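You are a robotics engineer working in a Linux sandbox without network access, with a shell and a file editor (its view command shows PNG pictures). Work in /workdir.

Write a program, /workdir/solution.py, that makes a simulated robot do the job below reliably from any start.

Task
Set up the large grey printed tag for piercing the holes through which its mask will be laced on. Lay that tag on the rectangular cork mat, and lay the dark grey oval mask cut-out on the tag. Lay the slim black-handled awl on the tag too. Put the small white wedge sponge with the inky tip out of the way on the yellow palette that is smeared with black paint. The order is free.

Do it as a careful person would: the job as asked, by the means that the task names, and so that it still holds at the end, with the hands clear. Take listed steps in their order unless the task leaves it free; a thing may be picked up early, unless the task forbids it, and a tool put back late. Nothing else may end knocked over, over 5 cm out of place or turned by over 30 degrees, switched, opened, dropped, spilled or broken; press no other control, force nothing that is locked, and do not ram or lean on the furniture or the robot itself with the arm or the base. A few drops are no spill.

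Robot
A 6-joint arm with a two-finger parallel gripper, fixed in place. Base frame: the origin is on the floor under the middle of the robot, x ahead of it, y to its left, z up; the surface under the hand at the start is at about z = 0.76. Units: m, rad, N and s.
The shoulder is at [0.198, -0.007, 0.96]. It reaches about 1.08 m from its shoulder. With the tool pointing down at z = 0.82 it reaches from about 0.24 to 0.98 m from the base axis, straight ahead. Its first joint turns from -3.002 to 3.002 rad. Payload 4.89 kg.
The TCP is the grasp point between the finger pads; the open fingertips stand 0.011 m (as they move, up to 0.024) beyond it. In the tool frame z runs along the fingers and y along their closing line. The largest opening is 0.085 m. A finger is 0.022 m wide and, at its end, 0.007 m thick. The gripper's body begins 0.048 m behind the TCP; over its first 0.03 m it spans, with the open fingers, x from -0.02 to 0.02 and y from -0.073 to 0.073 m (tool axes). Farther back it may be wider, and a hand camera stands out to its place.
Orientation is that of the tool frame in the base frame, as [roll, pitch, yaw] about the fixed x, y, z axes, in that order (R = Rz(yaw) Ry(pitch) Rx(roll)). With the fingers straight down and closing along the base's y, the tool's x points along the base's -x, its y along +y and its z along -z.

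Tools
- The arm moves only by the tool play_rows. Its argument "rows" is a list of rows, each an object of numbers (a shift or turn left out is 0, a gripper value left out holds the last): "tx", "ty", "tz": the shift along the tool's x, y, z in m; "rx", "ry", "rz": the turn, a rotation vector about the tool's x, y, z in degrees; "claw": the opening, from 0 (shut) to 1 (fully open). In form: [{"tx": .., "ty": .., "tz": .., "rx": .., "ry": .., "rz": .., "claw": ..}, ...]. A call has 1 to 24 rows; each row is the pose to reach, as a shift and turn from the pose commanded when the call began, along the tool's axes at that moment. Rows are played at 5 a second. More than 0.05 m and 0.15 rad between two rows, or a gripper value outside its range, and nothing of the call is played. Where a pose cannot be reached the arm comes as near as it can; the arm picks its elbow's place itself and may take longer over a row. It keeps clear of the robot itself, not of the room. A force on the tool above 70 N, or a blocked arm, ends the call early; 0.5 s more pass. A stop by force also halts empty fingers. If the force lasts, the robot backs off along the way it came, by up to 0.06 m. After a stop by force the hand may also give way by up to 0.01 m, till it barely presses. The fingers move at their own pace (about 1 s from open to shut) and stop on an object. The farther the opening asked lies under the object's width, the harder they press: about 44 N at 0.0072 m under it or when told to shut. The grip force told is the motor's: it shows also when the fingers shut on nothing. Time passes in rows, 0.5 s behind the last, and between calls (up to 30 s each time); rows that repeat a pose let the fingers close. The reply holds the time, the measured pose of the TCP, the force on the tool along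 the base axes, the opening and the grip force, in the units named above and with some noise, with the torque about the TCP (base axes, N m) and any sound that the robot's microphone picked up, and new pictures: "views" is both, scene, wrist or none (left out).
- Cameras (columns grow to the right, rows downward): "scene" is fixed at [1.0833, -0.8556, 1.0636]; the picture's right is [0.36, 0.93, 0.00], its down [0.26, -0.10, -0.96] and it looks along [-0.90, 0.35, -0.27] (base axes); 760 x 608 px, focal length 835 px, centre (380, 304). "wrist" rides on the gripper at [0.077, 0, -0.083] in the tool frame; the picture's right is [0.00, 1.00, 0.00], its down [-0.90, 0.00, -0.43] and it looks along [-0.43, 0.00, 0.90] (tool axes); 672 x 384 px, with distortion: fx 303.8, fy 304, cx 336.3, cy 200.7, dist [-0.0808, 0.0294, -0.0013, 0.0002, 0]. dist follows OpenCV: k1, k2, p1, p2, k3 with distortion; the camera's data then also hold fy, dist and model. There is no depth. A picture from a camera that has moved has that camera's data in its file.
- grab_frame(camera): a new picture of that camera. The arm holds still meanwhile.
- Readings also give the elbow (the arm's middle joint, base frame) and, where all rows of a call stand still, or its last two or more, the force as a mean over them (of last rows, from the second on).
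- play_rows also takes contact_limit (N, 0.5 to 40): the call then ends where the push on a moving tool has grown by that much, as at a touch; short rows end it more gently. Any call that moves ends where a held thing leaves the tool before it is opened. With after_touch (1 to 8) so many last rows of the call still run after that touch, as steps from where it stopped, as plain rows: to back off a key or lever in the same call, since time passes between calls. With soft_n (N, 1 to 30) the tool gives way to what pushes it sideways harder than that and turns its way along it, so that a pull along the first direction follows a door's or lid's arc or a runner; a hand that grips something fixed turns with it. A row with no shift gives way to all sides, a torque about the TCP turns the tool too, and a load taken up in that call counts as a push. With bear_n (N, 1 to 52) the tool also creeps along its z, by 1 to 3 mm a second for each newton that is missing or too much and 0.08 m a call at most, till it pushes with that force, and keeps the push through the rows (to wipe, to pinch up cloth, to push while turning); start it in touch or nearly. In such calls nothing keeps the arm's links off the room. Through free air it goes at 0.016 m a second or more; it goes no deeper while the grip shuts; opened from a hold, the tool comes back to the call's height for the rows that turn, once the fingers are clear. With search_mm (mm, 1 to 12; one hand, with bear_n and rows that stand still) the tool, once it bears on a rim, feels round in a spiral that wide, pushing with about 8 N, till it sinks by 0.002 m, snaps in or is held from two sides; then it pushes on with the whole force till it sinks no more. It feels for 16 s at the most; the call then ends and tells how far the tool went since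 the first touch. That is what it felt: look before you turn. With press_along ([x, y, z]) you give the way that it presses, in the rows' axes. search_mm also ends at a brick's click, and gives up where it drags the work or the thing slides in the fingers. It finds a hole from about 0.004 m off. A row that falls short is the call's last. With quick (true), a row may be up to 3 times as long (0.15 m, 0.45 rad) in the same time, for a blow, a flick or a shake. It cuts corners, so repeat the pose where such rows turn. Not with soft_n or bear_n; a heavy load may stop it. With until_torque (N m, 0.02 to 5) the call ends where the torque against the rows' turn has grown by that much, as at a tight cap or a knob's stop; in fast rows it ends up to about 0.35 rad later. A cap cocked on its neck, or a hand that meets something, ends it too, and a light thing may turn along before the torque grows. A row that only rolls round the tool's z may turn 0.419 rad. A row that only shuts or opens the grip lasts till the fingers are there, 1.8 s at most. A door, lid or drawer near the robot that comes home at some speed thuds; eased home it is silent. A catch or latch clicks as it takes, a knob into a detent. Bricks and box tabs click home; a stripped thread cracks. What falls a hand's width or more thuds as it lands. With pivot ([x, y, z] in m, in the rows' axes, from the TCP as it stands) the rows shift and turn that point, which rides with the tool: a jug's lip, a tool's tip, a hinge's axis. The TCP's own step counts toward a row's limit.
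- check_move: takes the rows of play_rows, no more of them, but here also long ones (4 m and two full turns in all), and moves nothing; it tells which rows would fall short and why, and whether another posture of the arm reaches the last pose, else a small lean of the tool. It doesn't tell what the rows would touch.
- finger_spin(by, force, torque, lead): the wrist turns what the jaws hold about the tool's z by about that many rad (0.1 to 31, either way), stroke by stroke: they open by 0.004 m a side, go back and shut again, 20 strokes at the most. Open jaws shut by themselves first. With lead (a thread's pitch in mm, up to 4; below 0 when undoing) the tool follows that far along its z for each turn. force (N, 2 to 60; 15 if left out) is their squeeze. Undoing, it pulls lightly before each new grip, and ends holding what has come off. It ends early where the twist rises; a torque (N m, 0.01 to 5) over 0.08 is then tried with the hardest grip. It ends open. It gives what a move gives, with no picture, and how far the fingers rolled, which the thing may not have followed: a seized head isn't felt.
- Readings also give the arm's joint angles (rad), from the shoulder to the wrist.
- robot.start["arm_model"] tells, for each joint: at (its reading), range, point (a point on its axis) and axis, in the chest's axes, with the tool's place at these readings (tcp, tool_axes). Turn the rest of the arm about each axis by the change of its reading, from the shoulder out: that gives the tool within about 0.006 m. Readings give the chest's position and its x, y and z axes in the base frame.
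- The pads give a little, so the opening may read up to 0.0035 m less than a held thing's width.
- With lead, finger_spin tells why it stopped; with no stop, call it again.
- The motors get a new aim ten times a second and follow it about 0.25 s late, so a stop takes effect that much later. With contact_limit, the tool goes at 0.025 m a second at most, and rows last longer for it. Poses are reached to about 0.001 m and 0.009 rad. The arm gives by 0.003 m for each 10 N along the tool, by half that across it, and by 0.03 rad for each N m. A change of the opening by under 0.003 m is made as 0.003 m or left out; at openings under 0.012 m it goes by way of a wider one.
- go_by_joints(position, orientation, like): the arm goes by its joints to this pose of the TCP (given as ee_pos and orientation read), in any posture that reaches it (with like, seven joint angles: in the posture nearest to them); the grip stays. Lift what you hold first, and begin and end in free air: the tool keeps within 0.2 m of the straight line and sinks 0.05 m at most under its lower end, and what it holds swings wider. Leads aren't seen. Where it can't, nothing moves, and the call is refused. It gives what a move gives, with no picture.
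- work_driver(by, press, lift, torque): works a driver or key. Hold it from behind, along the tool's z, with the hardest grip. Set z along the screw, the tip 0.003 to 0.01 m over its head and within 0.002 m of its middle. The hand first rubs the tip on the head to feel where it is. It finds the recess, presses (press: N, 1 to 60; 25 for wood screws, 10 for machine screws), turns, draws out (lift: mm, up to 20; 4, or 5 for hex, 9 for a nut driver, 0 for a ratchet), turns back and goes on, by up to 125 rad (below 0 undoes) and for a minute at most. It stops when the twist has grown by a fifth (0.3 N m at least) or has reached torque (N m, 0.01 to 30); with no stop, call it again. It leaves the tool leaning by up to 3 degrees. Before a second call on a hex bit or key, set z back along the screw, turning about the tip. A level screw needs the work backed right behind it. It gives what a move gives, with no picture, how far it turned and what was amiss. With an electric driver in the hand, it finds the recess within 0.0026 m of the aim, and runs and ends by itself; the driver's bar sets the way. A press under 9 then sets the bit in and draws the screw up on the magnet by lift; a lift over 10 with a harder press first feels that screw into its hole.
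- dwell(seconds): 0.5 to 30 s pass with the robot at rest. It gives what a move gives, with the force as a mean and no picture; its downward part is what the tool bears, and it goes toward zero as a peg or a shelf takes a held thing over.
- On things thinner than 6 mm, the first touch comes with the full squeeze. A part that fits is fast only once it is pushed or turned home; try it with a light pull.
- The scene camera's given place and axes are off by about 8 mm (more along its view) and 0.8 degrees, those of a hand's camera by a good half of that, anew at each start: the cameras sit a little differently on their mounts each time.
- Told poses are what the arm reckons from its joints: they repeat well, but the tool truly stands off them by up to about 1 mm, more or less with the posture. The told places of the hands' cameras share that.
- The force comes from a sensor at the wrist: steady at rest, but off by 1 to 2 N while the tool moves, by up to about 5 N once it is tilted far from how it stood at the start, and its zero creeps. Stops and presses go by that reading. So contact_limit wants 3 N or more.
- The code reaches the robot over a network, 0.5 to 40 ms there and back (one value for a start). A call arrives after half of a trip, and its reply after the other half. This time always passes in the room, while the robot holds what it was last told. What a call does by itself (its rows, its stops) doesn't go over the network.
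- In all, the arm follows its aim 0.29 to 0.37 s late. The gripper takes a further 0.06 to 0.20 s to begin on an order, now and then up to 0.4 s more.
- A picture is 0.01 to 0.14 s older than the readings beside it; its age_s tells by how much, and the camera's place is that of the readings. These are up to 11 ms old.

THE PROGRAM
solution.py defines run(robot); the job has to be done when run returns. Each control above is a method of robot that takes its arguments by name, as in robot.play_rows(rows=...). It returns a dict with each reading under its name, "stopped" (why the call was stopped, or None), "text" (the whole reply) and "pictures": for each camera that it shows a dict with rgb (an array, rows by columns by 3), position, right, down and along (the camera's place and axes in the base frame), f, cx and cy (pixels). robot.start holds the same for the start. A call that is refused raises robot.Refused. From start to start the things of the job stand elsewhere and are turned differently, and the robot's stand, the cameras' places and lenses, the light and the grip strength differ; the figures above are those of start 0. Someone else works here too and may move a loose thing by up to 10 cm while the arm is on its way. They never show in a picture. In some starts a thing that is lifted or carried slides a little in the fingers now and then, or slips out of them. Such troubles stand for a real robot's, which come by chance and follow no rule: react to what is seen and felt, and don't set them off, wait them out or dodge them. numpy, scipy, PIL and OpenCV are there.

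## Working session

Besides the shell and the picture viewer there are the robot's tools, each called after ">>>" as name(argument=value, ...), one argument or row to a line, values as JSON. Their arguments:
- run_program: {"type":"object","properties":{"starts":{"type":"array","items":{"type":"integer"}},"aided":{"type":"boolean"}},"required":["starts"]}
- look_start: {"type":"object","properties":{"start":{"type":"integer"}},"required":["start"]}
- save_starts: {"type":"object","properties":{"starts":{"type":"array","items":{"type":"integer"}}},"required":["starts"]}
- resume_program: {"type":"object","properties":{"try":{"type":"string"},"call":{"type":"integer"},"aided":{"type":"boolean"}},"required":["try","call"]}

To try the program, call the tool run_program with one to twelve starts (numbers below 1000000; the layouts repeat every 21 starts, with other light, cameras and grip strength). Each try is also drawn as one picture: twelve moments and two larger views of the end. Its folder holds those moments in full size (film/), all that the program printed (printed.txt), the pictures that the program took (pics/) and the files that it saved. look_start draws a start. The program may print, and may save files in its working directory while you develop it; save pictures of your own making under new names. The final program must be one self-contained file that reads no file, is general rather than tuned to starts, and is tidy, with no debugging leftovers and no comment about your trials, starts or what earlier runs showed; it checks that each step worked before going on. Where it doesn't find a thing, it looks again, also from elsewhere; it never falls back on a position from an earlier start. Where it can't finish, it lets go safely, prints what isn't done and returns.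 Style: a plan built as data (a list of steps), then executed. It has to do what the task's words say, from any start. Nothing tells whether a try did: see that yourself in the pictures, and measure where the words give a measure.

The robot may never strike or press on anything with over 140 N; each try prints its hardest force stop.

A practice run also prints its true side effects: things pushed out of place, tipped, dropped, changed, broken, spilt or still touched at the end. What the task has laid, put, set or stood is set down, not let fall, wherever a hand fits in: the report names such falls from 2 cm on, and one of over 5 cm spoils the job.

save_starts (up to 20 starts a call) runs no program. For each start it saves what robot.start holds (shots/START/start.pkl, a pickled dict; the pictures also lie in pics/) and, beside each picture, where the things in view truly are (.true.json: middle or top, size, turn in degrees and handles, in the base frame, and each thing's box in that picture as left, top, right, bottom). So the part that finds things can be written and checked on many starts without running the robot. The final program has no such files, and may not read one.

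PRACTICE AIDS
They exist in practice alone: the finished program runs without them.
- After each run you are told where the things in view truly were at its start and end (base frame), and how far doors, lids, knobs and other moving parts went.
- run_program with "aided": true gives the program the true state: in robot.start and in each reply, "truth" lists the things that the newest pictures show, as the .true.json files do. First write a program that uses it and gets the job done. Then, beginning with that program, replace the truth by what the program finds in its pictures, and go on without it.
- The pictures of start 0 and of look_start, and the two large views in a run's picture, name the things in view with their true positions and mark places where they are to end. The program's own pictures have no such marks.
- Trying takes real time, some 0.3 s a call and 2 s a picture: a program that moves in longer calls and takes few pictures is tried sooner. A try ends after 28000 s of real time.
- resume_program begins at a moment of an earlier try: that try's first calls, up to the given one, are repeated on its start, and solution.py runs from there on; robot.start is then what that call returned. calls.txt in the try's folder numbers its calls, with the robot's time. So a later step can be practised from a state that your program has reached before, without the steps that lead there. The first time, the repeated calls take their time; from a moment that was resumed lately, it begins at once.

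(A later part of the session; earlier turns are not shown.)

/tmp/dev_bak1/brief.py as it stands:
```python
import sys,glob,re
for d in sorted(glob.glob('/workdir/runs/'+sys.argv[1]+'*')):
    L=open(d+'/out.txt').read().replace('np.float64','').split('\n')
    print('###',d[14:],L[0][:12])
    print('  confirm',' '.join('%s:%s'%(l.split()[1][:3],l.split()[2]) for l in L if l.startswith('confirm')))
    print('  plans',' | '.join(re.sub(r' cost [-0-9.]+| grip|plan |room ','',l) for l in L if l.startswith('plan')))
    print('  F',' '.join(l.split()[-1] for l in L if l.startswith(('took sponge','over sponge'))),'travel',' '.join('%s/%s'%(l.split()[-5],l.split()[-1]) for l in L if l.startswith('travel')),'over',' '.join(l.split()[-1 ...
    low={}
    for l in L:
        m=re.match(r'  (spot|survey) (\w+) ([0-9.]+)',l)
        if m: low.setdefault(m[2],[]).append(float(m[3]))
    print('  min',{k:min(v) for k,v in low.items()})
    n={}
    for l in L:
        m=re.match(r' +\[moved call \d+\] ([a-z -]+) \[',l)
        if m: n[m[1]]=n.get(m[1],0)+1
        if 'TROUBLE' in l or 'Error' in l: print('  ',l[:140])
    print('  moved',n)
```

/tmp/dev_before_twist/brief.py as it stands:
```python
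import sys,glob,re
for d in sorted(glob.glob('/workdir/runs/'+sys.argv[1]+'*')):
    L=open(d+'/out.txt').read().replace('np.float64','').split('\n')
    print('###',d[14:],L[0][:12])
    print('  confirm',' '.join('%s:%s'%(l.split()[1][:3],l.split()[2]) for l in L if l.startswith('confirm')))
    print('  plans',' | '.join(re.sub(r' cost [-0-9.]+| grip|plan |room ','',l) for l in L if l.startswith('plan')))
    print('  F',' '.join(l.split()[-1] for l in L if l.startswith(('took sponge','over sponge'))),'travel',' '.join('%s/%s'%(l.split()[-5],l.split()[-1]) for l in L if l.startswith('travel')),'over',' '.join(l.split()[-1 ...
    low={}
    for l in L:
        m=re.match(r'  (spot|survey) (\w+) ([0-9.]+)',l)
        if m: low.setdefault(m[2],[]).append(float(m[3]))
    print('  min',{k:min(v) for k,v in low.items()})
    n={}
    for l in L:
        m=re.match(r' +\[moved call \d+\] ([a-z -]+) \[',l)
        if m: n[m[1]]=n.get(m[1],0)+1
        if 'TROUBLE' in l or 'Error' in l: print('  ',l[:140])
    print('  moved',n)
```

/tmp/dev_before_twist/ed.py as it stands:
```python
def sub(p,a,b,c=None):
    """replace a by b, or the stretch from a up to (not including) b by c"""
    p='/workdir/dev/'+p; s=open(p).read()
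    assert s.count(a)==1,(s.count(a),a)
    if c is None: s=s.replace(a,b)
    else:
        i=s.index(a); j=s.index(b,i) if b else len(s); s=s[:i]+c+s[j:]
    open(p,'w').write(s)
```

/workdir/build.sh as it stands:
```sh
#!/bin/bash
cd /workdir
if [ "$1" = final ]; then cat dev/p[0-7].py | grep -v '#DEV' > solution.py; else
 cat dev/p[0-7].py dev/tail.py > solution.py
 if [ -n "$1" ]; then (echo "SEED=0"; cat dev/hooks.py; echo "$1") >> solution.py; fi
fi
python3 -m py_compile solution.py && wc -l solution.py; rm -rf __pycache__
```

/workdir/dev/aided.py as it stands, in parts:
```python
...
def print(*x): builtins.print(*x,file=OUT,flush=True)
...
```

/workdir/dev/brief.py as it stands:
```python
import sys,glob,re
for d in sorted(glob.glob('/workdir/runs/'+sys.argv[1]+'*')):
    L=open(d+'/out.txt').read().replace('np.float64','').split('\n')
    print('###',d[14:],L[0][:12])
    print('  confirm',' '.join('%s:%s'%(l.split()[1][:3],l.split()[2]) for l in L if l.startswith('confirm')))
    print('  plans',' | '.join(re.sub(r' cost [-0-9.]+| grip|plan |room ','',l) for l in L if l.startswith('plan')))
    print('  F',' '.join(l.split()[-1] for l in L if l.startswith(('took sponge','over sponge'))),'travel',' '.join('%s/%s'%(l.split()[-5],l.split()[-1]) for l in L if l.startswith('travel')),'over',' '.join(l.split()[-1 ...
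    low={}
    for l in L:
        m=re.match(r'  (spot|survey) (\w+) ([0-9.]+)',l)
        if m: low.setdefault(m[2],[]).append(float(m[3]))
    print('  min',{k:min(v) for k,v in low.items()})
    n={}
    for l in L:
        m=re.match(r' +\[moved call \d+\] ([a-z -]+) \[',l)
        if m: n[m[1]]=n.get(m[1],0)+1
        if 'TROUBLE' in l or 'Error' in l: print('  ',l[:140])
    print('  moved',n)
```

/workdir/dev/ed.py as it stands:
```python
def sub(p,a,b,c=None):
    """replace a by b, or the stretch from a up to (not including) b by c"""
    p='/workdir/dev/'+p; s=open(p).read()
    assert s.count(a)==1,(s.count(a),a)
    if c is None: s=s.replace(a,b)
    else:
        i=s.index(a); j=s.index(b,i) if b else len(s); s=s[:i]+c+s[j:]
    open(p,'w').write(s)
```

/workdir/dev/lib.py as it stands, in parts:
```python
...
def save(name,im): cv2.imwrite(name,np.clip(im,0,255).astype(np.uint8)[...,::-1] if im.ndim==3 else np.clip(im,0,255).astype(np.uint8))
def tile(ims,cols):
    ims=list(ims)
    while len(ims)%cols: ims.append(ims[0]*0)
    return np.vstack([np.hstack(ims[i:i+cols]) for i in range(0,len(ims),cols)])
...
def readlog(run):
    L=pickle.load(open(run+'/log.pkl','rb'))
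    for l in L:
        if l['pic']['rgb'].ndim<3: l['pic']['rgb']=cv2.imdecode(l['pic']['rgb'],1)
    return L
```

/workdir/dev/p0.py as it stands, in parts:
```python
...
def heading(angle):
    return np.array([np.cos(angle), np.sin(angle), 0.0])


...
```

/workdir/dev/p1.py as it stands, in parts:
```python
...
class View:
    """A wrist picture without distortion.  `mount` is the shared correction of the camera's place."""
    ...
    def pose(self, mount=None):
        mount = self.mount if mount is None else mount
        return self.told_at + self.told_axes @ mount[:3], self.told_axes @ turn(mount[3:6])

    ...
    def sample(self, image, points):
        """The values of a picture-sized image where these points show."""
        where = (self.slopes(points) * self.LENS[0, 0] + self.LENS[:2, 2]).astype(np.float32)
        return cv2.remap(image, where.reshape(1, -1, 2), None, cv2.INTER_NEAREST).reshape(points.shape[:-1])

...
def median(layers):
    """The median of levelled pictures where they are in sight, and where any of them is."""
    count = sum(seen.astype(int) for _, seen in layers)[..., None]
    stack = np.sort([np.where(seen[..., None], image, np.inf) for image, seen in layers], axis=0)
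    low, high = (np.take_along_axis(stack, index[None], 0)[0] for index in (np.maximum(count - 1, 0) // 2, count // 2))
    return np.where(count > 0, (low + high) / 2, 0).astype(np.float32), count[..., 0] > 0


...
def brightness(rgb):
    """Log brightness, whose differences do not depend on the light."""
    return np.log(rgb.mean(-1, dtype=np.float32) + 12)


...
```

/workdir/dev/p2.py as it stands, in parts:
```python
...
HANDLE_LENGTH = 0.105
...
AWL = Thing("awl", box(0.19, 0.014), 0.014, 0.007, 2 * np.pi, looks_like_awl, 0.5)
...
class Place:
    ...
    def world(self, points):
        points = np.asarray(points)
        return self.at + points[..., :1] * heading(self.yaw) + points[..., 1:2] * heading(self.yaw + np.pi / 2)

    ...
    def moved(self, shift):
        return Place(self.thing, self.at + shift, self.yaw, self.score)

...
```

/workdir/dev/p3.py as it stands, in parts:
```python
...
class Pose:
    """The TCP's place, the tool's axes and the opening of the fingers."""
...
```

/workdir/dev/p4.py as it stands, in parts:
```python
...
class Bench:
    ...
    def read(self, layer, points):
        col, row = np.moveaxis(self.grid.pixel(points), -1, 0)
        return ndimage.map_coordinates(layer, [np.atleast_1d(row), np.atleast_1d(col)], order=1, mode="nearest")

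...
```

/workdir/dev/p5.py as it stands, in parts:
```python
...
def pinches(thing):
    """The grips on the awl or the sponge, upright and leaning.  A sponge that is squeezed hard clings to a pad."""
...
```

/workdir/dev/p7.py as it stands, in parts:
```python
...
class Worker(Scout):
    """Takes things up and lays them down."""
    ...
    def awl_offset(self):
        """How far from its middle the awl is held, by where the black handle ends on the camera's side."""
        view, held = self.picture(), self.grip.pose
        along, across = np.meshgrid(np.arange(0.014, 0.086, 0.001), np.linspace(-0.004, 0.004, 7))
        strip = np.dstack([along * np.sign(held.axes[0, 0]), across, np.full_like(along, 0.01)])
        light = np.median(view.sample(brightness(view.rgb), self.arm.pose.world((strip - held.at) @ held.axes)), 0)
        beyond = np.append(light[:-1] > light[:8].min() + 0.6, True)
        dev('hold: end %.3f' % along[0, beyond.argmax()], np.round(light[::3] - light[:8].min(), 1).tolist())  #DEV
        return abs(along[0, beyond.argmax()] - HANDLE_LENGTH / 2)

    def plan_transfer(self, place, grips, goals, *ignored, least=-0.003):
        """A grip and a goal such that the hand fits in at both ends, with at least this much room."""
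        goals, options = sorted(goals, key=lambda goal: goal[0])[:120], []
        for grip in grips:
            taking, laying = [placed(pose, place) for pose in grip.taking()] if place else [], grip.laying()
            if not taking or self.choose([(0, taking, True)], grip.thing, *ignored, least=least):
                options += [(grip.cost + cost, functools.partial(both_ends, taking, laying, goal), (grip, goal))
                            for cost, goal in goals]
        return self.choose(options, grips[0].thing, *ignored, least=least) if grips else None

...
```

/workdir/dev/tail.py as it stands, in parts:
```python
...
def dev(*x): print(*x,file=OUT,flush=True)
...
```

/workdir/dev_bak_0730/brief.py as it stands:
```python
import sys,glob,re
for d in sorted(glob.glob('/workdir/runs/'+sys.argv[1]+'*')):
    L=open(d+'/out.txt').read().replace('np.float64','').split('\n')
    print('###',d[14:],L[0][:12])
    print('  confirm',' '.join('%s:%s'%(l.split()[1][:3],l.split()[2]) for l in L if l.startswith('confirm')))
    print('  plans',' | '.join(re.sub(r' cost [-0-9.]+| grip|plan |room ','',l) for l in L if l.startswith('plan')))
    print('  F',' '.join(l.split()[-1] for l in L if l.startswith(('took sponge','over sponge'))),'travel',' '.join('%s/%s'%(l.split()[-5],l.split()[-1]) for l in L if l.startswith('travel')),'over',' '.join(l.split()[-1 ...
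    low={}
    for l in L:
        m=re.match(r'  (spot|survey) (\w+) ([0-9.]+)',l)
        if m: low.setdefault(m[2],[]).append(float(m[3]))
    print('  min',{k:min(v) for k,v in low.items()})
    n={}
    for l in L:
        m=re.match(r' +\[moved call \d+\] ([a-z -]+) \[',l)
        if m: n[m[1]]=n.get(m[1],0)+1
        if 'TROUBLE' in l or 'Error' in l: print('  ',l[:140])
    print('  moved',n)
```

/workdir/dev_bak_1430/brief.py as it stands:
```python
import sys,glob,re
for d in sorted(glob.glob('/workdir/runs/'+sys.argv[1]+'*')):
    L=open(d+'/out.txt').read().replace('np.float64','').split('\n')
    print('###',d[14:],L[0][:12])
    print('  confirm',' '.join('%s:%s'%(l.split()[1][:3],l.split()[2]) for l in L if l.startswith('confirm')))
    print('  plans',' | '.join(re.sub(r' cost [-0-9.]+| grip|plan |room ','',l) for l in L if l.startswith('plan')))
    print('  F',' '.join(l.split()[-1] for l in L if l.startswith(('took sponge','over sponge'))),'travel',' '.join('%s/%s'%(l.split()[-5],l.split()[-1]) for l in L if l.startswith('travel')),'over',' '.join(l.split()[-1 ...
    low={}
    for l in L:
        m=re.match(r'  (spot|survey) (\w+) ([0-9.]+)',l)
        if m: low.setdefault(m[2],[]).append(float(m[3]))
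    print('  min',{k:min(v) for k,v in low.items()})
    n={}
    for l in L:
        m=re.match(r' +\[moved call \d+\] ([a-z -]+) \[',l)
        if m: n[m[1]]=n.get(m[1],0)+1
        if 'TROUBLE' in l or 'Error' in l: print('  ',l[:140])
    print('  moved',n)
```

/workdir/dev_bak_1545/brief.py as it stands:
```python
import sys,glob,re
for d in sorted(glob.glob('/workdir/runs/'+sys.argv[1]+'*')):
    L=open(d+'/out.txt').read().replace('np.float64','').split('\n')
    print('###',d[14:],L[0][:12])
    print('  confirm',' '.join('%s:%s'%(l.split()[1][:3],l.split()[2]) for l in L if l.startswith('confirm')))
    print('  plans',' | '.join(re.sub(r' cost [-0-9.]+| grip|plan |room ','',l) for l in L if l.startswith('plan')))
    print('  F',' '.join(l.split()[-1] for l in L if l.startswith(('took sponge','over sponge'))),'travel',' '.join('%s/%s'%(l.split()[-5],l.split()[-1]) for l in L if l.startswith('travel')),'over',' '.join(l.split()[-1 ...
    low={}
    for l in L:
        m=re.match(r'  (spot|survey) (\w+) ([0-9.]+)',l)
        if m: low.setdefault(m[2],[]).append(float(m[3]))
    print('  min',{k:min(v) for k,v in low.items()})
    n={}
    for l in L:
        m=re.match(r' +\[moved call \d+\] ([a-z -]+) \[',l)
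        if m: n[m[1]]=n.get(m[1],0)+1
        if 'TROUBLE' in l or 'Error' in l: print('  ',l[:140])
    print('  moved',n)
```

```bash
cd /workdir; python3 dev/brief.py 054; for d in runs/054*; do grep 'slide cost\|plan \|took\|TROUBLE\|moved\|==' $d/out.txt | cut -c1-150 | head -60; done
```

```text
### 054_start175 table 0.7602
  confirm awl:0.91 tag:0.94 tag:0.95 tag:0.77 mat:0.76 mas:0.57 tag:0.89 awl:0.74 tag:0.68 spo:0.9 pal:0.82
  plans awl 0.0140 | tag 0.0140 bite 223 -0.049 -1 lay -45 | mask 0.0123 bite 315 0 -1 lay -135 | awl 0.0140 | sponge 0.0105
  F 1.5 0.8 travel 0.00/0.025 0.00/0.025 0.00/0.022 0.06/0.026 0.02/0.006 over -0.0089 -0.0147 -0.0105 -0.0228 -0.0089 -0.0144 -0.0102 -0.0228
  min {'mat': 0.85, 'palette': 0.62, 'tag': 0.74, 'mask': 0.86, 'awl': 0.73, 'sponge': 0.55}
  moved {'awl': 5, 'printed tag': 4, 'mask cut-out': 2, 'wedge sponge': 2}
### 054_start216 table 0.7602
  confirm tag:0.99 tag:0.97 tag:0.82 mat:0.82 mas:0.91 tag:0.89 awl:0.87 tag:0.72 spo:0.95 pal:0.89
  plans tag 0.0140 bite 223 -0.049 -1 lay -45 | mask 0.0121 bite 315 0 1 lay 44 | awl 0.0140 | sponge 0.0140
  F 1.1 0.9 travel 0.00/0.025 0.00/0.023 0.04/0.025 0.02/0.009 over -0.0065 -0.0142 -0.0119 -0.022 -0.0077 -0.014 -0.013 -0.022
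  min {'mat': 0.79, 'palette': 0.64, 'tag': 0.75, 'mask': 0.89, 'awl': 0.82, 'sponge': 0.55}
  moved {'printed tag': 4, 'mask cut-out': 2, 'awl': 3, 'wedge sponge': 2}
== lay the tag on the mat  t=69.7
slide cost 1.0 effort 1.0 extra 0.00 to [ 0.279 -0.369] twist 0 stretches 2 F 3.5
plan awl room 0.0140 cost 0.0051 grip cost 0.0000
took awl 0.014 28.0
     [moved call 55] awl [ 0.189 -0.462  0.767] -> [ 0.189 -0.461  0.795] -121.0 1
     [moved call 63] awl [ 0.189 -0.461  0.795] -> [ 0.214 -0.511  0.767] 169.0 9
slide cost 1.0 effort 1.0 extra 0.00 to [ 0.279 -0.369] twist 0 stretches 2 F 3.5
     [moved call 76] printed tag [ 0.42  -0.517  0.761] -> [ 0.35  -0.443  0.761] -137.0 0
slide cost 0.5 effort 0.5 extra 0.00 to [ 0.278 -0.366] twist 0 stretches 1 F 3.5
     [moved call 89] printed tag [ 0.35  -0.443  0.761] -> [ 0.278 -0.366  0.761] -137.0 0
plan tag room 0.0140 cost 0.0025 bite 223 -0.049 -1 lay -45
took tag 0.0011 20.3
     [moved call 97] printed tag [ 0.278 -0.366  0.761] -> [ 0.67  -0.618  0.825] -48.0 42
     [moved call 106] printed tag [ 0.67  -0.618  0.825] -> [ 0.668 -0.617  0.769] -45.0 0
== lay the mask on the tag  t=292.2
plan mask room 0.0123 cost 0.0127 bite 315 0 -1 lay -135
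took mask 0.0008 20.6
     [moved call 119] mask cut-out [ 0.424 -0.665  0.804] -> [ 0.673 -0.632  0.819] 135.0 42
     [moved call 127] mask cut-out [ 0.673 -0.632  0.819] -> [ 0.672 -0.633  0.77 ] 135.0 0
== lay the awl on the tag  t=353.7
plan awl room 0.0140 cost 0.0060 grip cost 0.0000
took awl 0.014 27.0
     [moved call 137] awl [ 0.214 -0.511  0.767] -> [ 0.213 -0.512  0.795] 169.0 5
     [moved call 140] awl [ 0.213 -0.512  0.795] -> [ 0.653 -0.591  0.801] 45.0 9
     [moved call 147] awl [ 0.653 -0.591  0.801] -> [ 0.653 -0.591  0.776] 45.0 9
== lay the sponge on the palette  t=410.3
plan sponge room 0.0105 cost 0.0036 grip cost 0.0036
took sponge 0.02 1.5
     [moved call 160] wedge sponge [ 0.23  -0.588  0.767] -> [ 0.295 -0.752  0.799] None None
     [moved call 167] wedge sponge [ 0.295 -0.752  0.799] -> [ 0.295 -0.753  0.775] None None
== lay the tag on the mat  t=462.4
== lay the mask on the tag  t=473.1
== lay the awl on the tag  t=473.1
== lay the sponge on the palette  t=473.1
== lay the tag on the mat  t=66.2
slide cost 1.0 effort 1.0 extra 0.00 to [ 0.314 -0.333] twist 0 stretches 2 F 3.5
     [moved call 58] printed tag [ 0.455 -0.482  0.761] -> [ 0.391 -0.399  0.761] -136.0 0
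slide cost 0.5 effort 0.5 extra 0.00 to [ 0.322 -0.326] twist 0 stretches 1 F 3.5
     [moved call 71] printed tag [ 0.391 -0.399  0.761] -> [ 0.322 -0.326  0.761] -137.0 0
plan tag room 0.0140 cost 0.0025 bite 223 -0.049 -1 lay -45
took tag 0.0013 21.0
     [moved call 79] printed tag [ 0.322 -0.326  0.761] -> [ 0.705 -0.586  0.822] -52.0 42
     [moved call 87] printed tag [ 0.705 -0.586  0.822] -> [ 0.703 -0.583  0.769] -46.0 0
== lay the mask on the tag  t=235.1
plan mask room 0.0121 cost 0.0127 bite 315 0 1 lay 44
took mask 0.0008 21.3
     [moved call 99] mask cut-out [ 0.46  -0.629  0.804] -> [ 0.719 -0.587  0.818] -47.0 42
     [moved call 107] mask cut-out [ 0.719 -0.587  0.818] -> [ 0.72  -0.587  0.77 ] -46.0 0
== lay the awl on the tag  t=292.0
plan awl room 0.0140 cost 0.0060 grip cost 0.0000
took awl 0.014 28.1
     [moved call 116] awl [ 0.196 -0.468  0.767] -> [ 0.196 -0.467  0.795] 33.0 0
     [moved call 119] awl [ 0.196 -0.467  0.795] -> [ 0.692 -0.552  0.801] 44.0 0
     [moved call 126] awl [ 0.692 -0.552  0.801] -> [ 0.693 -0.555  0.776] 44.0 9
== lay the sponge on the palette  t=343.0
plan sponge room 0.0140 cost 0.0074 grip cost 0.0062
took sponge 0.0196 1.1
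     [moved call 139] wedge sponge [ 0.265 -0.553  0.767] -> [ 0.338 -0.716  0.8  ] None None
     [moved call 146] wedge sponge [ 0.338 -0.716  0.8  ] -> [ 0.339 -0.717  0.775] None None
== lay the tag on the mat  t=394.4
== lay the mask on the tag  t=406.2
== lay the awl on the tag  t=406.2
== lay the sponge on the palette  t=406.2
```

```bash
cd /workdir; cat >> dev/hooks.py <<'E'

OFFSET=[]
_take2=Worker.take
def take2(self,place,grip):
    if place.thing is AWL and OFFSET:
        d=OFFSET.pop(0); dev('TEST offset',d); place=place.moved(heading(place.yaw)*d)
    _take2(self,place,grip)
Worker.take=take2
E
./build.sh "RESUME=175"
```

```text
1817 solution.py
```

>>> resume_program(
  try="051_start175",
  call=135,
  aided=true,
)

```text
start 175: the program ran to its end; ended at 1311 s after 272 calls; force stops 0; side effects: none; picture: runs/055_start175/film.png
truly, at the start (base frame, m): printed tag middle [0.42, -0.517, 0.761], turned -137.0 degrees; cork piercing mat top [0.665, -0.615, 0.768], turned -135.0 degrees; mask cut-out middle [0.424, -0.665, 0.804], turned -135.0 degrees; awl middle [0.189, -0.462, 0.767], turned -121.0 degrees; wedge sponge middle [0.23, -0.588, 0.767]; paint palette middle [0.3, -0.761, 0.765], turned -135.0 degrees; marker pen middle [-0.03, -0.903, 0.769], turned 35.0 degrees; rubber roller middle [0.073, -0.679, 0.777], turned to -0.0 degrees (shut 0.0, open 360.0); ink roller middle [0.041, -0.647, 0.77], turned -135.0 degrees; computer mouse middle [0.106, -0.76, 0.773], turned -135.0 degrees; marker pen cap middle [-0.001, -0.943, 0.769], turned 35.0 degrees; cup of creamer middle [0.099, -0.933, 0.788], turned -135.0 degrees; plastic cup middle [0.183, -0.821, 0.797], turned -135.0 degrees; coffee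 mug middle [0.223, -0.712, 0.81], turned -127.0 degrees; paint rag middle [-0.187, -1.05, 0.761], its own corners [[-0.197, -0.939, 0.761], [-0.292, -1.078, 0.764], [-0.177, -1.162, 0.764], [-0.078, -1.026, 0.761]], 100% lying open; plastic spatula middle [0.238, -0.765, 0.764], turned -135.0 degrees
truly, at the end (base frame, m): printed tag middle [0.666, -0.616, 0.769], turned -44.0 degrees; cork piercing mat top [0.665, -0.616, 0.768], turned -135.0 degrees; mask cut-out middle [0.683, -0.625, 0.77], turned -30.0 degrees; awl middle [0.655, -0.589, 0.776], turned 47.0 degrees; wedge sponge middle [0.302, -0.752, 0.775]; paint palette middle [0.3, -0.761, 0.765], turned -135.0 degrees; lid middle [0.648, -0.454, 0.818], turned 15.0 degrees; cork piercing mat middle [0.665, -0.616, 0.764], turned -135.0 degrees; medium jar middle [0.648, -0.454, 0.79], turned 15.0 degrees; punch lever middle [0.55, -0.733, 0.826], turned to -0.0 degrees (shut 0.0, open 24.0); brick stencil middle [0.598, -0.444, 0.76], its own corners [[0.597, -0.37, 0.76], [0.546, -0.391, 0.76], [0.598, -0.519, 0.76], [0.649, -0.498, 0.76]], 100% lying open; shallow paint pot middle [0.645, -0.405, 0.768], turned -135.0 degrees; punch pin middle [0.514, -0.698, 0.787], slid to -0.0 (shut 0.0, open 0.006); small glue bottle middle [0.639, -0.368, 0.768], turned -66.0 degrees; lever punch middle [0.543, -0.727, 0.782], turned -135.0 degrees; blank tag middle [0.859, -0.364, 0.761], turned -135.0 degrees
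truly, parts that move: rubber roller turns from 0 (shut) to 360 (open) degrees: -0 at the start, -0 to -0 on the way, -0 at the end; punch pin slides from 0 (shut) to 6 (open) mm: -0 at the start, -0 to -0 on the way, -0 at the end; punch lever turns from 0 (shut) to 24 (open) degrees: -0 at the start, -0 to -0 on the way, -0 at the end; binder clip handle turns from 0 (shut) to 32 (open) degrees: -0 at the start, -0 to -0 on the way, -0 at the end
Setback while trying to lay the mask on the tag: the awl was taken off its middle
```

```bash
cd /workdir; ./build.sh "RESUME=216; OFFSET=[-0.048,0.035,-0.025]"; grep 'slide cost\|plan \|took\|TROUBLE\|moved\|==' runs/055*/out.txt | cut -c1-150 | head -60
```

```text
1817 solution.py
== lay the tag on the mat  t=458.2
== lay the mask on the tag  t=492.3
slide cost 19.4 effort 3.0 extra 1.80 to [ 0.325 -0.314] twist 0 stretches 5 F 6.0
plan awl room 0.0140 cost 0.0029 grip cost 0.0000
took awl 0.0135 27.3
     [moved call 55] awl [ 0.399 -0.418  0.767] -> [ 0.398 -0.418  0.795] 132.0 11
     [moved call 63] awl [ 0.398 -0.418  0.795] -> [ 0.434 -0.446  0.767] 97.0 9
slide cost 19.3 effort 3.0 extra 1.80 to [ 0.325 -0.314] twist 0 stretches 5 F 6.0
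     [moved call 79] mask cut-out [ 0.424 -0.708  0.761] -> [ 0.4   -0.752  0.761] -134.0 0
slide cost 11.7 effort 3.6 extra 2.00 to [ 0.347 -0.302] twist -20 stretches 5 F 6.0
plan awl room 0.0140 cost 0.0049 grip cost 0.0000
took awl 0.0135 25.2
     [moved call 88] awl [ 0.434 -0.446  0.767] -> [ 0.433 -0.445  0.795] 97.0 9
TROUBLE the awl was taken off its middle
     [moved call 96] awl [ 0.433 -0.445  0.795] -> [ 0.433 -0.446  0.767] 97.0 9
slide cost 13.5 effort 3.2 extra 1.65 to [ 0.325 -0.314] twist 0 stretches 5 F 6.0
     [moved call 115] mask cut-out [ 0.4   -0.752  0.761] -> [ 0.387 -0.729  0.761] -134.0 0
     [moved call 115] long eyelash yarn [ 0.338 -0.733  0.761] -> [ 0.334 -0.734  0.761] None None
slide cost 9.8 effort 3.1 extra 0.00 to [ 0.325 -0.314] twist 0 stretches 4 F 6.0
     [moved call 130] mask cut-out [ 0.387 -0.729  0.761] -> [ 0.372 -0.635  0.761] -135.0 0
     [moved call 130] cord offcut [ 0.339 -0.701  0.761] -> [ 0.337 -0.697  0.761] None None
     [moved call 130] short eyelash yarn [ 0.327 -0.628  0.761] -> [ 0.324 -0.619  0.761] None None
slide cost 3.7 effort 3.0 extra 0.00 to [ 0.347 -0.302] twist -20 stretches 3 F 6.0
     [moved call 145] mask cut-out [ 0.372 -0.635  0.761] -> [ 0.363 -0.536  0.761] -141.0 0
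     [moved call 145] short eyelash yarn [ 0.324 -0.619  0.761] -> [ 0.317 -0.609  0.761] None None
slide cost 2.1 effort 2.1 extra 0.00 to [ 0.325 -0.314] twist 0 stretches 2 F 6.0
     [moved call 160] mask cut-out [ 0.363 -0.536  0.761] -> [ 0.346 -0.44   0.761] -142.0 0
slide cost 1.6 effort 1.6 extra 0.00 to [ 0.325 -0.314] twist 0 stretches 1 F 6.0
     [moved call 173] mask cut-out [ 0.346 -0.44   0.761] -> [ 0.328 -0.341  0.761] -143.0 0
slide cost 1.1 effort 1.1 extra 0.00 to [ 0.325 -0.314] twist 0 stretches 1 F 6.0
     [moved call 188] mask cut-out [ 0.328 -0.341  0.761] -> [ 0.324 -0.318  0.761] -143.0 0
slide cost 0.0 effort 0.0 extra 0.00 to [ 0.321 -0.314] twist 0 stretches 1 F 3.5
slide cost 0.0 effort 0.0 extra 0.00 to [ 0.321 -0.315] twist 0 stretches 1 F 3.5
plan mask room 0.0140 cost 0.0210 bite 600 -0.023 -1 lay -21
took mask 0.0008 21.3
     [moved call 224] mask cut-out [ 0.324 -0.318  0.761] -> [ 0.682 -0.623  0.805] -48.0 42
     [moved call 232] mask cut-out [ 0.682 -0.623  0.805] -> [ 0.683 -0.625  0.77 ] -30.0 0
== lay the awl on the tag  t=1196.9
plan awl room 0.0140 cost 0.0020 grip cost 0.0000
took awl 0.0135 27.6
     [moved call 241] awl [ 0.433 -0.446  0.767] -> [ 0.433 -0.445  0.795] 97.0 9
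     [moved call 243] awl [ 0.433 -0.445  0.795] -> [ 0.655 -0.59   0.801] 47.0 9
     [moved call 250] awl [ 0.655 -0.59   0.801] -> [ 0.655 -0.589  0.776] 47.0 9
== lay the sponge on the palette  t=1245.9
plan sponge room 0.0128 cost 0.0074 grip cost 0.0062
took sponge 0.0175 1.3
     [moved call 263] wedge sponge [ 0.23  -0.588  0.767] -> [ 0.301 -0.752  0.8  ] None None
     [moved call 270] wedge sponge [ 0.301 -0.752  0.8  ] -> [ 0.302 -0.752  0.775] None None
== lay the tag on the mat  t=1298.4
== lay the mask on the tag  t=1310.5
== lay the awl on the tag  t=1310.5
== lay the sponge on the palette  t=1310.5
```

>>> resume_program(
  try="054_start216",
  call=107,
  aided=true,
)

```text
start 216: the program ran to its end; ended at 648 s after 131 calls; force stops 0; side effects: none; picture: runs/056_start216/film.png
truly, at the start (base frame, m): printed tag middle [0.455, -0.482, 0.761], turned -137.0 degrees; cork piercing mat top [0.7, -0.58, 0.768], turned -135.0 degrees; mask cut-out middle [0.46, -0.629, 0.804], turned -135.0 degrees; awl middle [0.196, -0.468, 0.767], turned 33.0 degrees; wedge sponge middle [0.265, -0.553, 0.767]; paint palette middle [0.336, -0.725, 0.765], turned -135.0 degrees; coffee mug middle [0.258, -0.677, 0.81], turned -127.0 degrees; short eyelash yarn middle [0.362, -0.593, 0.761]; thread spool middle [0.46, -0.629, 0.782], turned -135.0 degrees; cord offcut middle [0.374, -0.666, 0.761]; long eyelash yarn middle [0.373, -0.697, 0.761]; rubber roller middle [0.109, -0.643, 0.777], turned to -0.0 degrees (shut 0.0, open 360.0); plastic spatula middle [0.274, -0.73, 0.764], turned -135.0 degrees; plastic card middle [0.328, -0.752, 0.767], turned -135.0 degrees; punch pin middle [0.55, -0.662, 0.787], slid to -0.0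 (shut 0.0, open 0.006); leaf stencil middle [0.555, -0.331, 0.761], its own corners [[0.565, -0.197, 0.761], [0.448, -0.25, 0.761], [0.545, -0.464, 0.76], [0.661, -0.412, 0.761]], 100% lying open
truly, at the end (base frame, m): printed tag middle [0.704, -0.582, 0.769], turned -46.0 degrees; cork piercing mat top [0.701, -0.58, 0.768], turned -135.0 degrees; mask cut-out middle [0.72, -0.587, 0.77], turned -46.0 degrees; awl middle [0.69, -0.556, 0.776], turned 44.0 degrees; wedge sponge middle [0.337, -0.716, 0.775]; paint palette middle [0.336, -0.725, 0.765], turned -135.0 degrees; punch lever middle [0.585, -0.698, 0.826], turned to -0.0 degrees (shut 0.0, open 24.0); cork piercing mat middle [0.701, -0.58, 0.764], turned -135.0 degrees; punch pin middle [0.55, -0.662, 0.787], slid to -0.0 (shut 0.0, open 0.006); lever punch middle [0.579, -0.691, 0.782], turned -135.0 degrees; lid middle [0.683, -0.419, 0.818], turned 15.0 degrees; thread spool middle [0.458, -0.627, 0.782], turned -135.0 degrees; medium jar middle [0.683, -0.419, 0.79], turned 15.0 degrees; brick stencil middle [0.633, -0.409, 0.76], its own corners [[0.633, -0.335, 0.76], [0.582, -0.355, 0.76], [0.633, -0.483, 0.76], [0.684, -0.463, 0.76]], 100% lying open; shallow paint pot middle [0.68, -0.37, 0.768], turned -135.0 degrees; black lacing cord middle [0.491, -0.838, 0.761]
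truly, parts that move: rubber roller turns from 0 (shut) to 360 (open) degrees: -0 at the start, -0 to -0 on the way, -0 at the end; punch pin slides from 0 (shut) to 6 (open) mm: -0 at the start, -0 to -0 on the way, -0 at the end; punch lever turns from 0 (shut) to 24 (open) degrees: -0 at the start, -0 to -0 on the way, -0 at the end
Setback while trying to lay the awl on the tag: the awl was taken off its middle
Setback while trying to lay the awl on the tag: the awl was taken off its middle
```

```bash
cd /workdir; ./build.sh; grep 'TEST\|hold\|slide cost\|plan \|took\|TROUBLE\|moved\|==' runs/056*/out.txt | cut -c1-110 | head -60
```

```text
1735 solution.py
== lay the tag on the mat  t=362.6
== lay the mask on the tag  t=396.6
== lay the awl on the tag  t=396.6
plan awl room 0.0140 cost 0.0060 grip cost 0.0000
TEST offset -0.048
took awl 0.014 28.1
     [moved call 53] awl [ 0.196 -0.468  0.767] -> [ 0.196 -0.467  0.795] 33.0 1
hold: end 0.041 [0.0, 0.0, 0.10000000149011612, 0.10000000149011612, 0.30000001192092896, 0.5, 0.5, 0.5, 0.600
     [moved call 56] awl [ 0.196 -0.467  0.795] -> [ 0.726 -0.521  0.799] 43.0 1
     [moved call 63] awl [ 0.726 -0.521  0.799] -> [ 0.725 -0.519  0.776] 44.0 9
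plan awl room 0.0140 cost 0.0058 grip cost 0.0000
TEST offset 0.035
took awl 0.0136 27.7
     [moved call 70] awl [ 0.725 -0.519  0.776] -> [ 0.725 -0.52   0.805] 44.0 10
hold: end 0.015 [0.0, 1.7000000476837158, 1.600000023841858, 1.2000000476837158, 0.8999999761581421, 1.2999999
TROUBLE the awl was taken off its middle
     [moved call 78] awl [ 0.725 -0.52   0.805] -> [ 0.725 -0.52   0.776] 44.0 9
plan awl room 0.0140 cost 0.0058 grip cost 0.0000
TEST offset -0.025
took awl 0.0136 28.0
     [moved call 85] awl [ 0.725 -0.52   0.776] -> [ 0.725 -0.52   0.804] 44.0 8
hold: end 0.077 [0.0, 0.0, 0.10000000149011612, 0.0, 0.0, 0.10000000149011612, 0.20000000298023224, 0.20000000
TROUBLE the awl was taken off its middle
     [moved call 93] awl [ 0.725 -0.52   0.804] -> [ 0.725 -0.52   0.776] 44.0 9
plan awl room 0.0140 cost 0.0058 grip cost 0.0000
took awl 0.0136 27.6
     [moved call 100] awl [ 0.725 -0.52   0.776] -> [ 0.724 -0.52   0.804] 45.0 10
hold: end 0.050 [0.0, 0.10000000149011612, 0.20000000298023224, 0.20000000298023224, 0.20000000298023224, 0.20
     [moved call 102] awl [ 0.724 -0.52   0.804] -> [ 0.691 -0.556  0.801] 44.0 10
     [moved call 109] awl [ 0.691 -0.556  0.801] -> [ 0.69  -0.556  0.776] 44.0 9
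== lay the sponge on the palette  t=587.1
plan sponge room 0.0140 cost 0.0074 grip cost 0.0062
took sponge 0.0176 0.9
     [moved call 122] wedge sponge [ 0.265 -0.553  0.767] -> [ 0.337 -0.715  0.799] None None
     [moved call 129] wedge sponge [ 0.337 -0.715  0.799] -> [ 0.337 -0.716  0.775] None None
== lay the tag on the mat  t=637.0
== lay the mask on the tag  t=647.6
== lay the awl on the tag  t=647.6
== lay the sponge on the palette  t=647.6
```

```bash
cd /workdir; grep -H 'hold:' runs/05[4-6]*/out.txt | python3 -c "
import sys,re
for l in sys.stdin:
    a,b=l.split('[',1); print(a[5:17],a.split()[-1],' '.join('%4.1f'%x for x in eval('['+b)))
"; cat > /tmp/dbg.py <<'E'
exec(open('/workdir/dev/lib.py').read())
ims=[]
for run,calls in (('055_start175',(55,88)),('056_start216',(53,70,85,100))):
    L=readlog('/workdir/runs/'+run)
    for l in L:
        if l['call'] in calls: ims.append(l['pic']['rgb'])
save('/tmp/t.png',tile(ims,2))
E
python3 /tmp/dbg.py
```

```text
054_start175 0.051  0.0  0.1  0.1  0.0  0.1  0.3  0.3  0.2  0.4  0.4  0.3  0.3  0.5  1.8  1.8  1.6  1.6  1.6  1.6  1.7  1.7  1.7  1.7  1.7
054_start175 0.050  0.0  0.1  0.2  0.1  0.0  0.0  0.1  0.1  0.1  0.1  0.0  0.1  1.1  1.5  1.2  1.3  1.3  1.3  1.4  1.4  1.3  1.3  1.4  1.3
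054_start216 0.052  0.1  0.0  0.2  0.1  0.2  0.2  0.2  0.3  0.3  0.3  0.3  0.3  0.4  1.9  1.7  1.4  1.5  1.5  1.6  1.7  1.8  1.8  1.9  1.9
055_start175 0.051  0.0  0.1  0.2  0.3  0.3  0.2  0.2  0.3  0.3  0.4  0.3  0.3 -0.2  1.6  1.3  1.4  1.4  1.5  1.5  1.5  1.5  1.6  1.5  1.6
055_start175 0.027  0.0  0.0  0.3  0.4  0.3  0.4  0.5  0.6  0.6  0.7  0.6  0.7  0.9  2.2  1.8  2.2  2.2  2.2  2.2  2.3  2.3  2.3  2.3  2.3
055_start175 0.035  0.0  0.2  0.3  0.3  0.4  0.4  0.5  0.6  0.8  0.7  0.6  0.7  0.7  2.2  1.8  2.1  2.1  2.2  2.2  2.2  2.2  2.2  2.2  2.2
056_start216 0.041  0.0  0.0  0.1  0.1  0.3  0.5  0.5  0.5  0.6  0.6  0.6  0.7  0.7  0.7  0.8  0.8  0.9  0.8  0.8  0.9  0.8  0.8  0.8  0.8
056_start216 0.015  0.0  1.7  1.6  1.2  0.9  1.3  0.9  0.9  1.1  1.1  1.2  1.2  1.3  1.3  1.4  1.3  1.4  1.4  1.4  1.5  1.4  1.4  1.5  1.4
056_start216 0.077  0.0  0.0  0.1  0.0  0.0  0.1  0.2  0.2  0.2  0.2  0.2  0.2  0.3  0.3  0.2  0.3  0.3  0.3  0.3  0.3  0.3  1.7  1.7  1.0
056_start216 0.050  0.0  0.1  0.2  0.2  0.2  0.2  0.3  0.3  0.4  0.3  0.3  0.3  1.8  1.8  1.2  0.8  1.0  1.0  1.1  1.1  1.1  1.1  1.2  1.2
```

View /tmp/t.png

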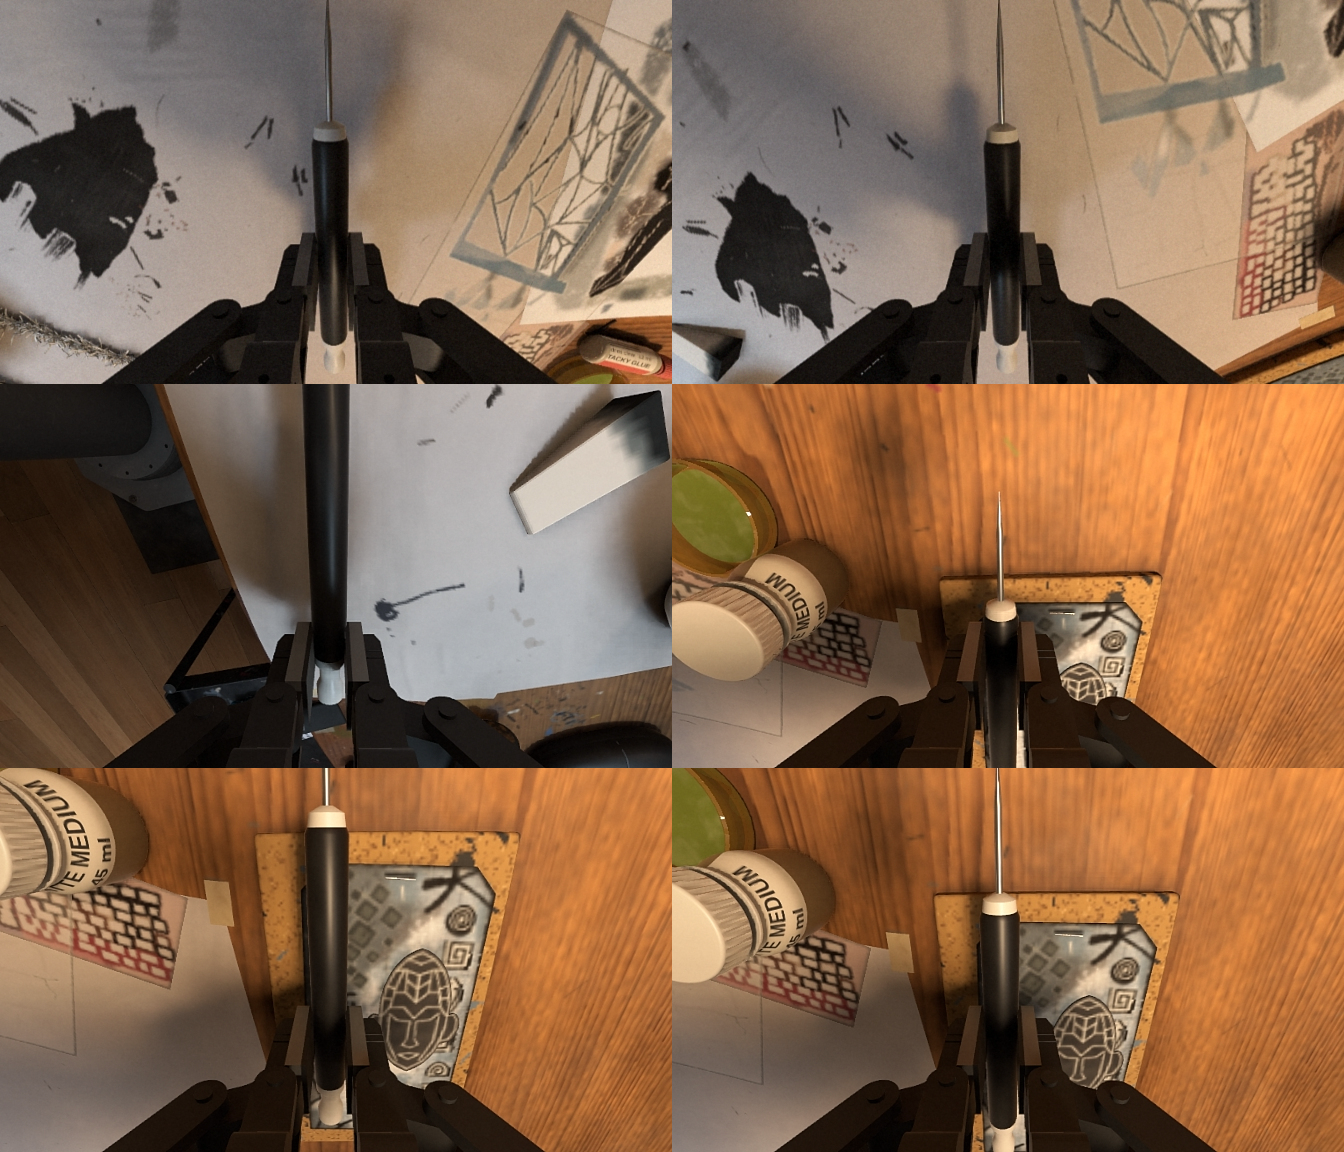

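```bash
cd /workdir; python3 - <<'E'
exec(open('dev/ed.py').read())
sub('p7.py','''        beyond = np.append(''','''    def plan_transfer''','''        end = along[0, 2 + np.append(light[4:] - light[:-4] > 0.7, True).argmax()]
        dev('hold: end %.3f' % end, np.round(light[::3] - light[:8].min(), 1).tolist())  #DEV
        return abs(end - HANDLE_LENGTH / 2)

''')
E
grep -n HANDLE_LENGTH dev/p*.py; cat > /tmp/dbg.py <<'E'
exec(open('/workdir/dev/lib.py').read())
import re
for run in sorted(glob.glob('/workdir/runs/05[1456]*')):
    L=readlog(run); lines=open(run+'/out.txt').read().split('\n')
    for i,l in enumerate(lines):
        if l.startswith('hold'):
            k=int(lines[i-1].split()[-1]); e=L[k]
            view=View(e['pic'],e['mount'],e['opening']); pose=Pose(e['pos'],e['rot'],e['opening'])
            held=next(iter(pinches(AWL))).pose
            along, across = np.meshgrid(np.arange(0.014, 0.086, 0.001), np.linspace(-0.004, 0.004, 7))
            strip = np.dstack([along * np.sign(held.axes[0, 0]), across, np.full_like(along, 0.01)])
            light = np.median(view.sample(brightness(view.rgb), pose.world((strip - held.at) @ held.axes)), 0)
            st=light[4:]-light[:-4]; j=np.append(st>0.7,True).argmax()
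            print(run[-12:],l.split()[2],'-> %.3f'%along[0,2+j],'max %.2f before %.2f'%(st.max(),st[:max(j-3,1)].max()))
E
python3 /tmp/dbg.py
```

```text
dev/p2.py:129:    sides = probe.edge(box(HANDLE_LENGTH, AWL.width))
dev/p2.py:170:HANDLE_LENGTH = 0.105
dev/p7.py:40:        return abs(end - HANDLE_LENGTH / 2)
051_start173 0.050 -> 0.049 max 1.27 before 0.10
051_start175 0.050 -> 0.048 max 1.46 before 0.12
051_start175 0.050 -> 0.048 max 1.50 before 0.10
051_start175 0.052 -> 0.050 max 1.59 before 0.21
051_start190 0.051 -> 0.049 max 1.51 before 0.14
051_start191 0.052 -> 0.050 max 1.55 before 0.21
051_start216 0.051 -> 0.049 max 1.61 before 0.15
051_start217 0.051 -> 0.049 max 1.34 before 0.14
051_start217 0.052 -> 0.050 max 1.50 before 0.07
054_start175 0.051 -> 0.049 max 1.49 before 0.17
054_start175 0.050 -> 0.048 max 1.42 before 0.12
054_start216 0.052 -> 0.050 max 1.94 before 0.15
055_start175 0.051 -> 0.049 max 1.75 before 0.27
055_start175 0.027 -> 0.049 max 1.60 before 0.32
055_start175 0.035 -> 0.050 max 1.55 before 0.23
056_start216 0.041 -> 0.084 max 0.34 before 0.34
056_start216 0.015 -> 0.016 max 1.75 before 1.75
056_start216 0.077 -> 0.075 max 1.53 before 0.13
056_start216 0.050 -> 0.048 max 1.58 before 0.15
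```

```bash
cd /workdir; ./build.sh final; awk 'length>120' solution.py; grep -n 'DEV\|dev(\|open(' solution.py; python3 -m pyflakes solution.py 2>&1 | head; cp solution.py final_057.py.bak
```

```text
1674 solution.py
python3.13: No module named pyflakes
```

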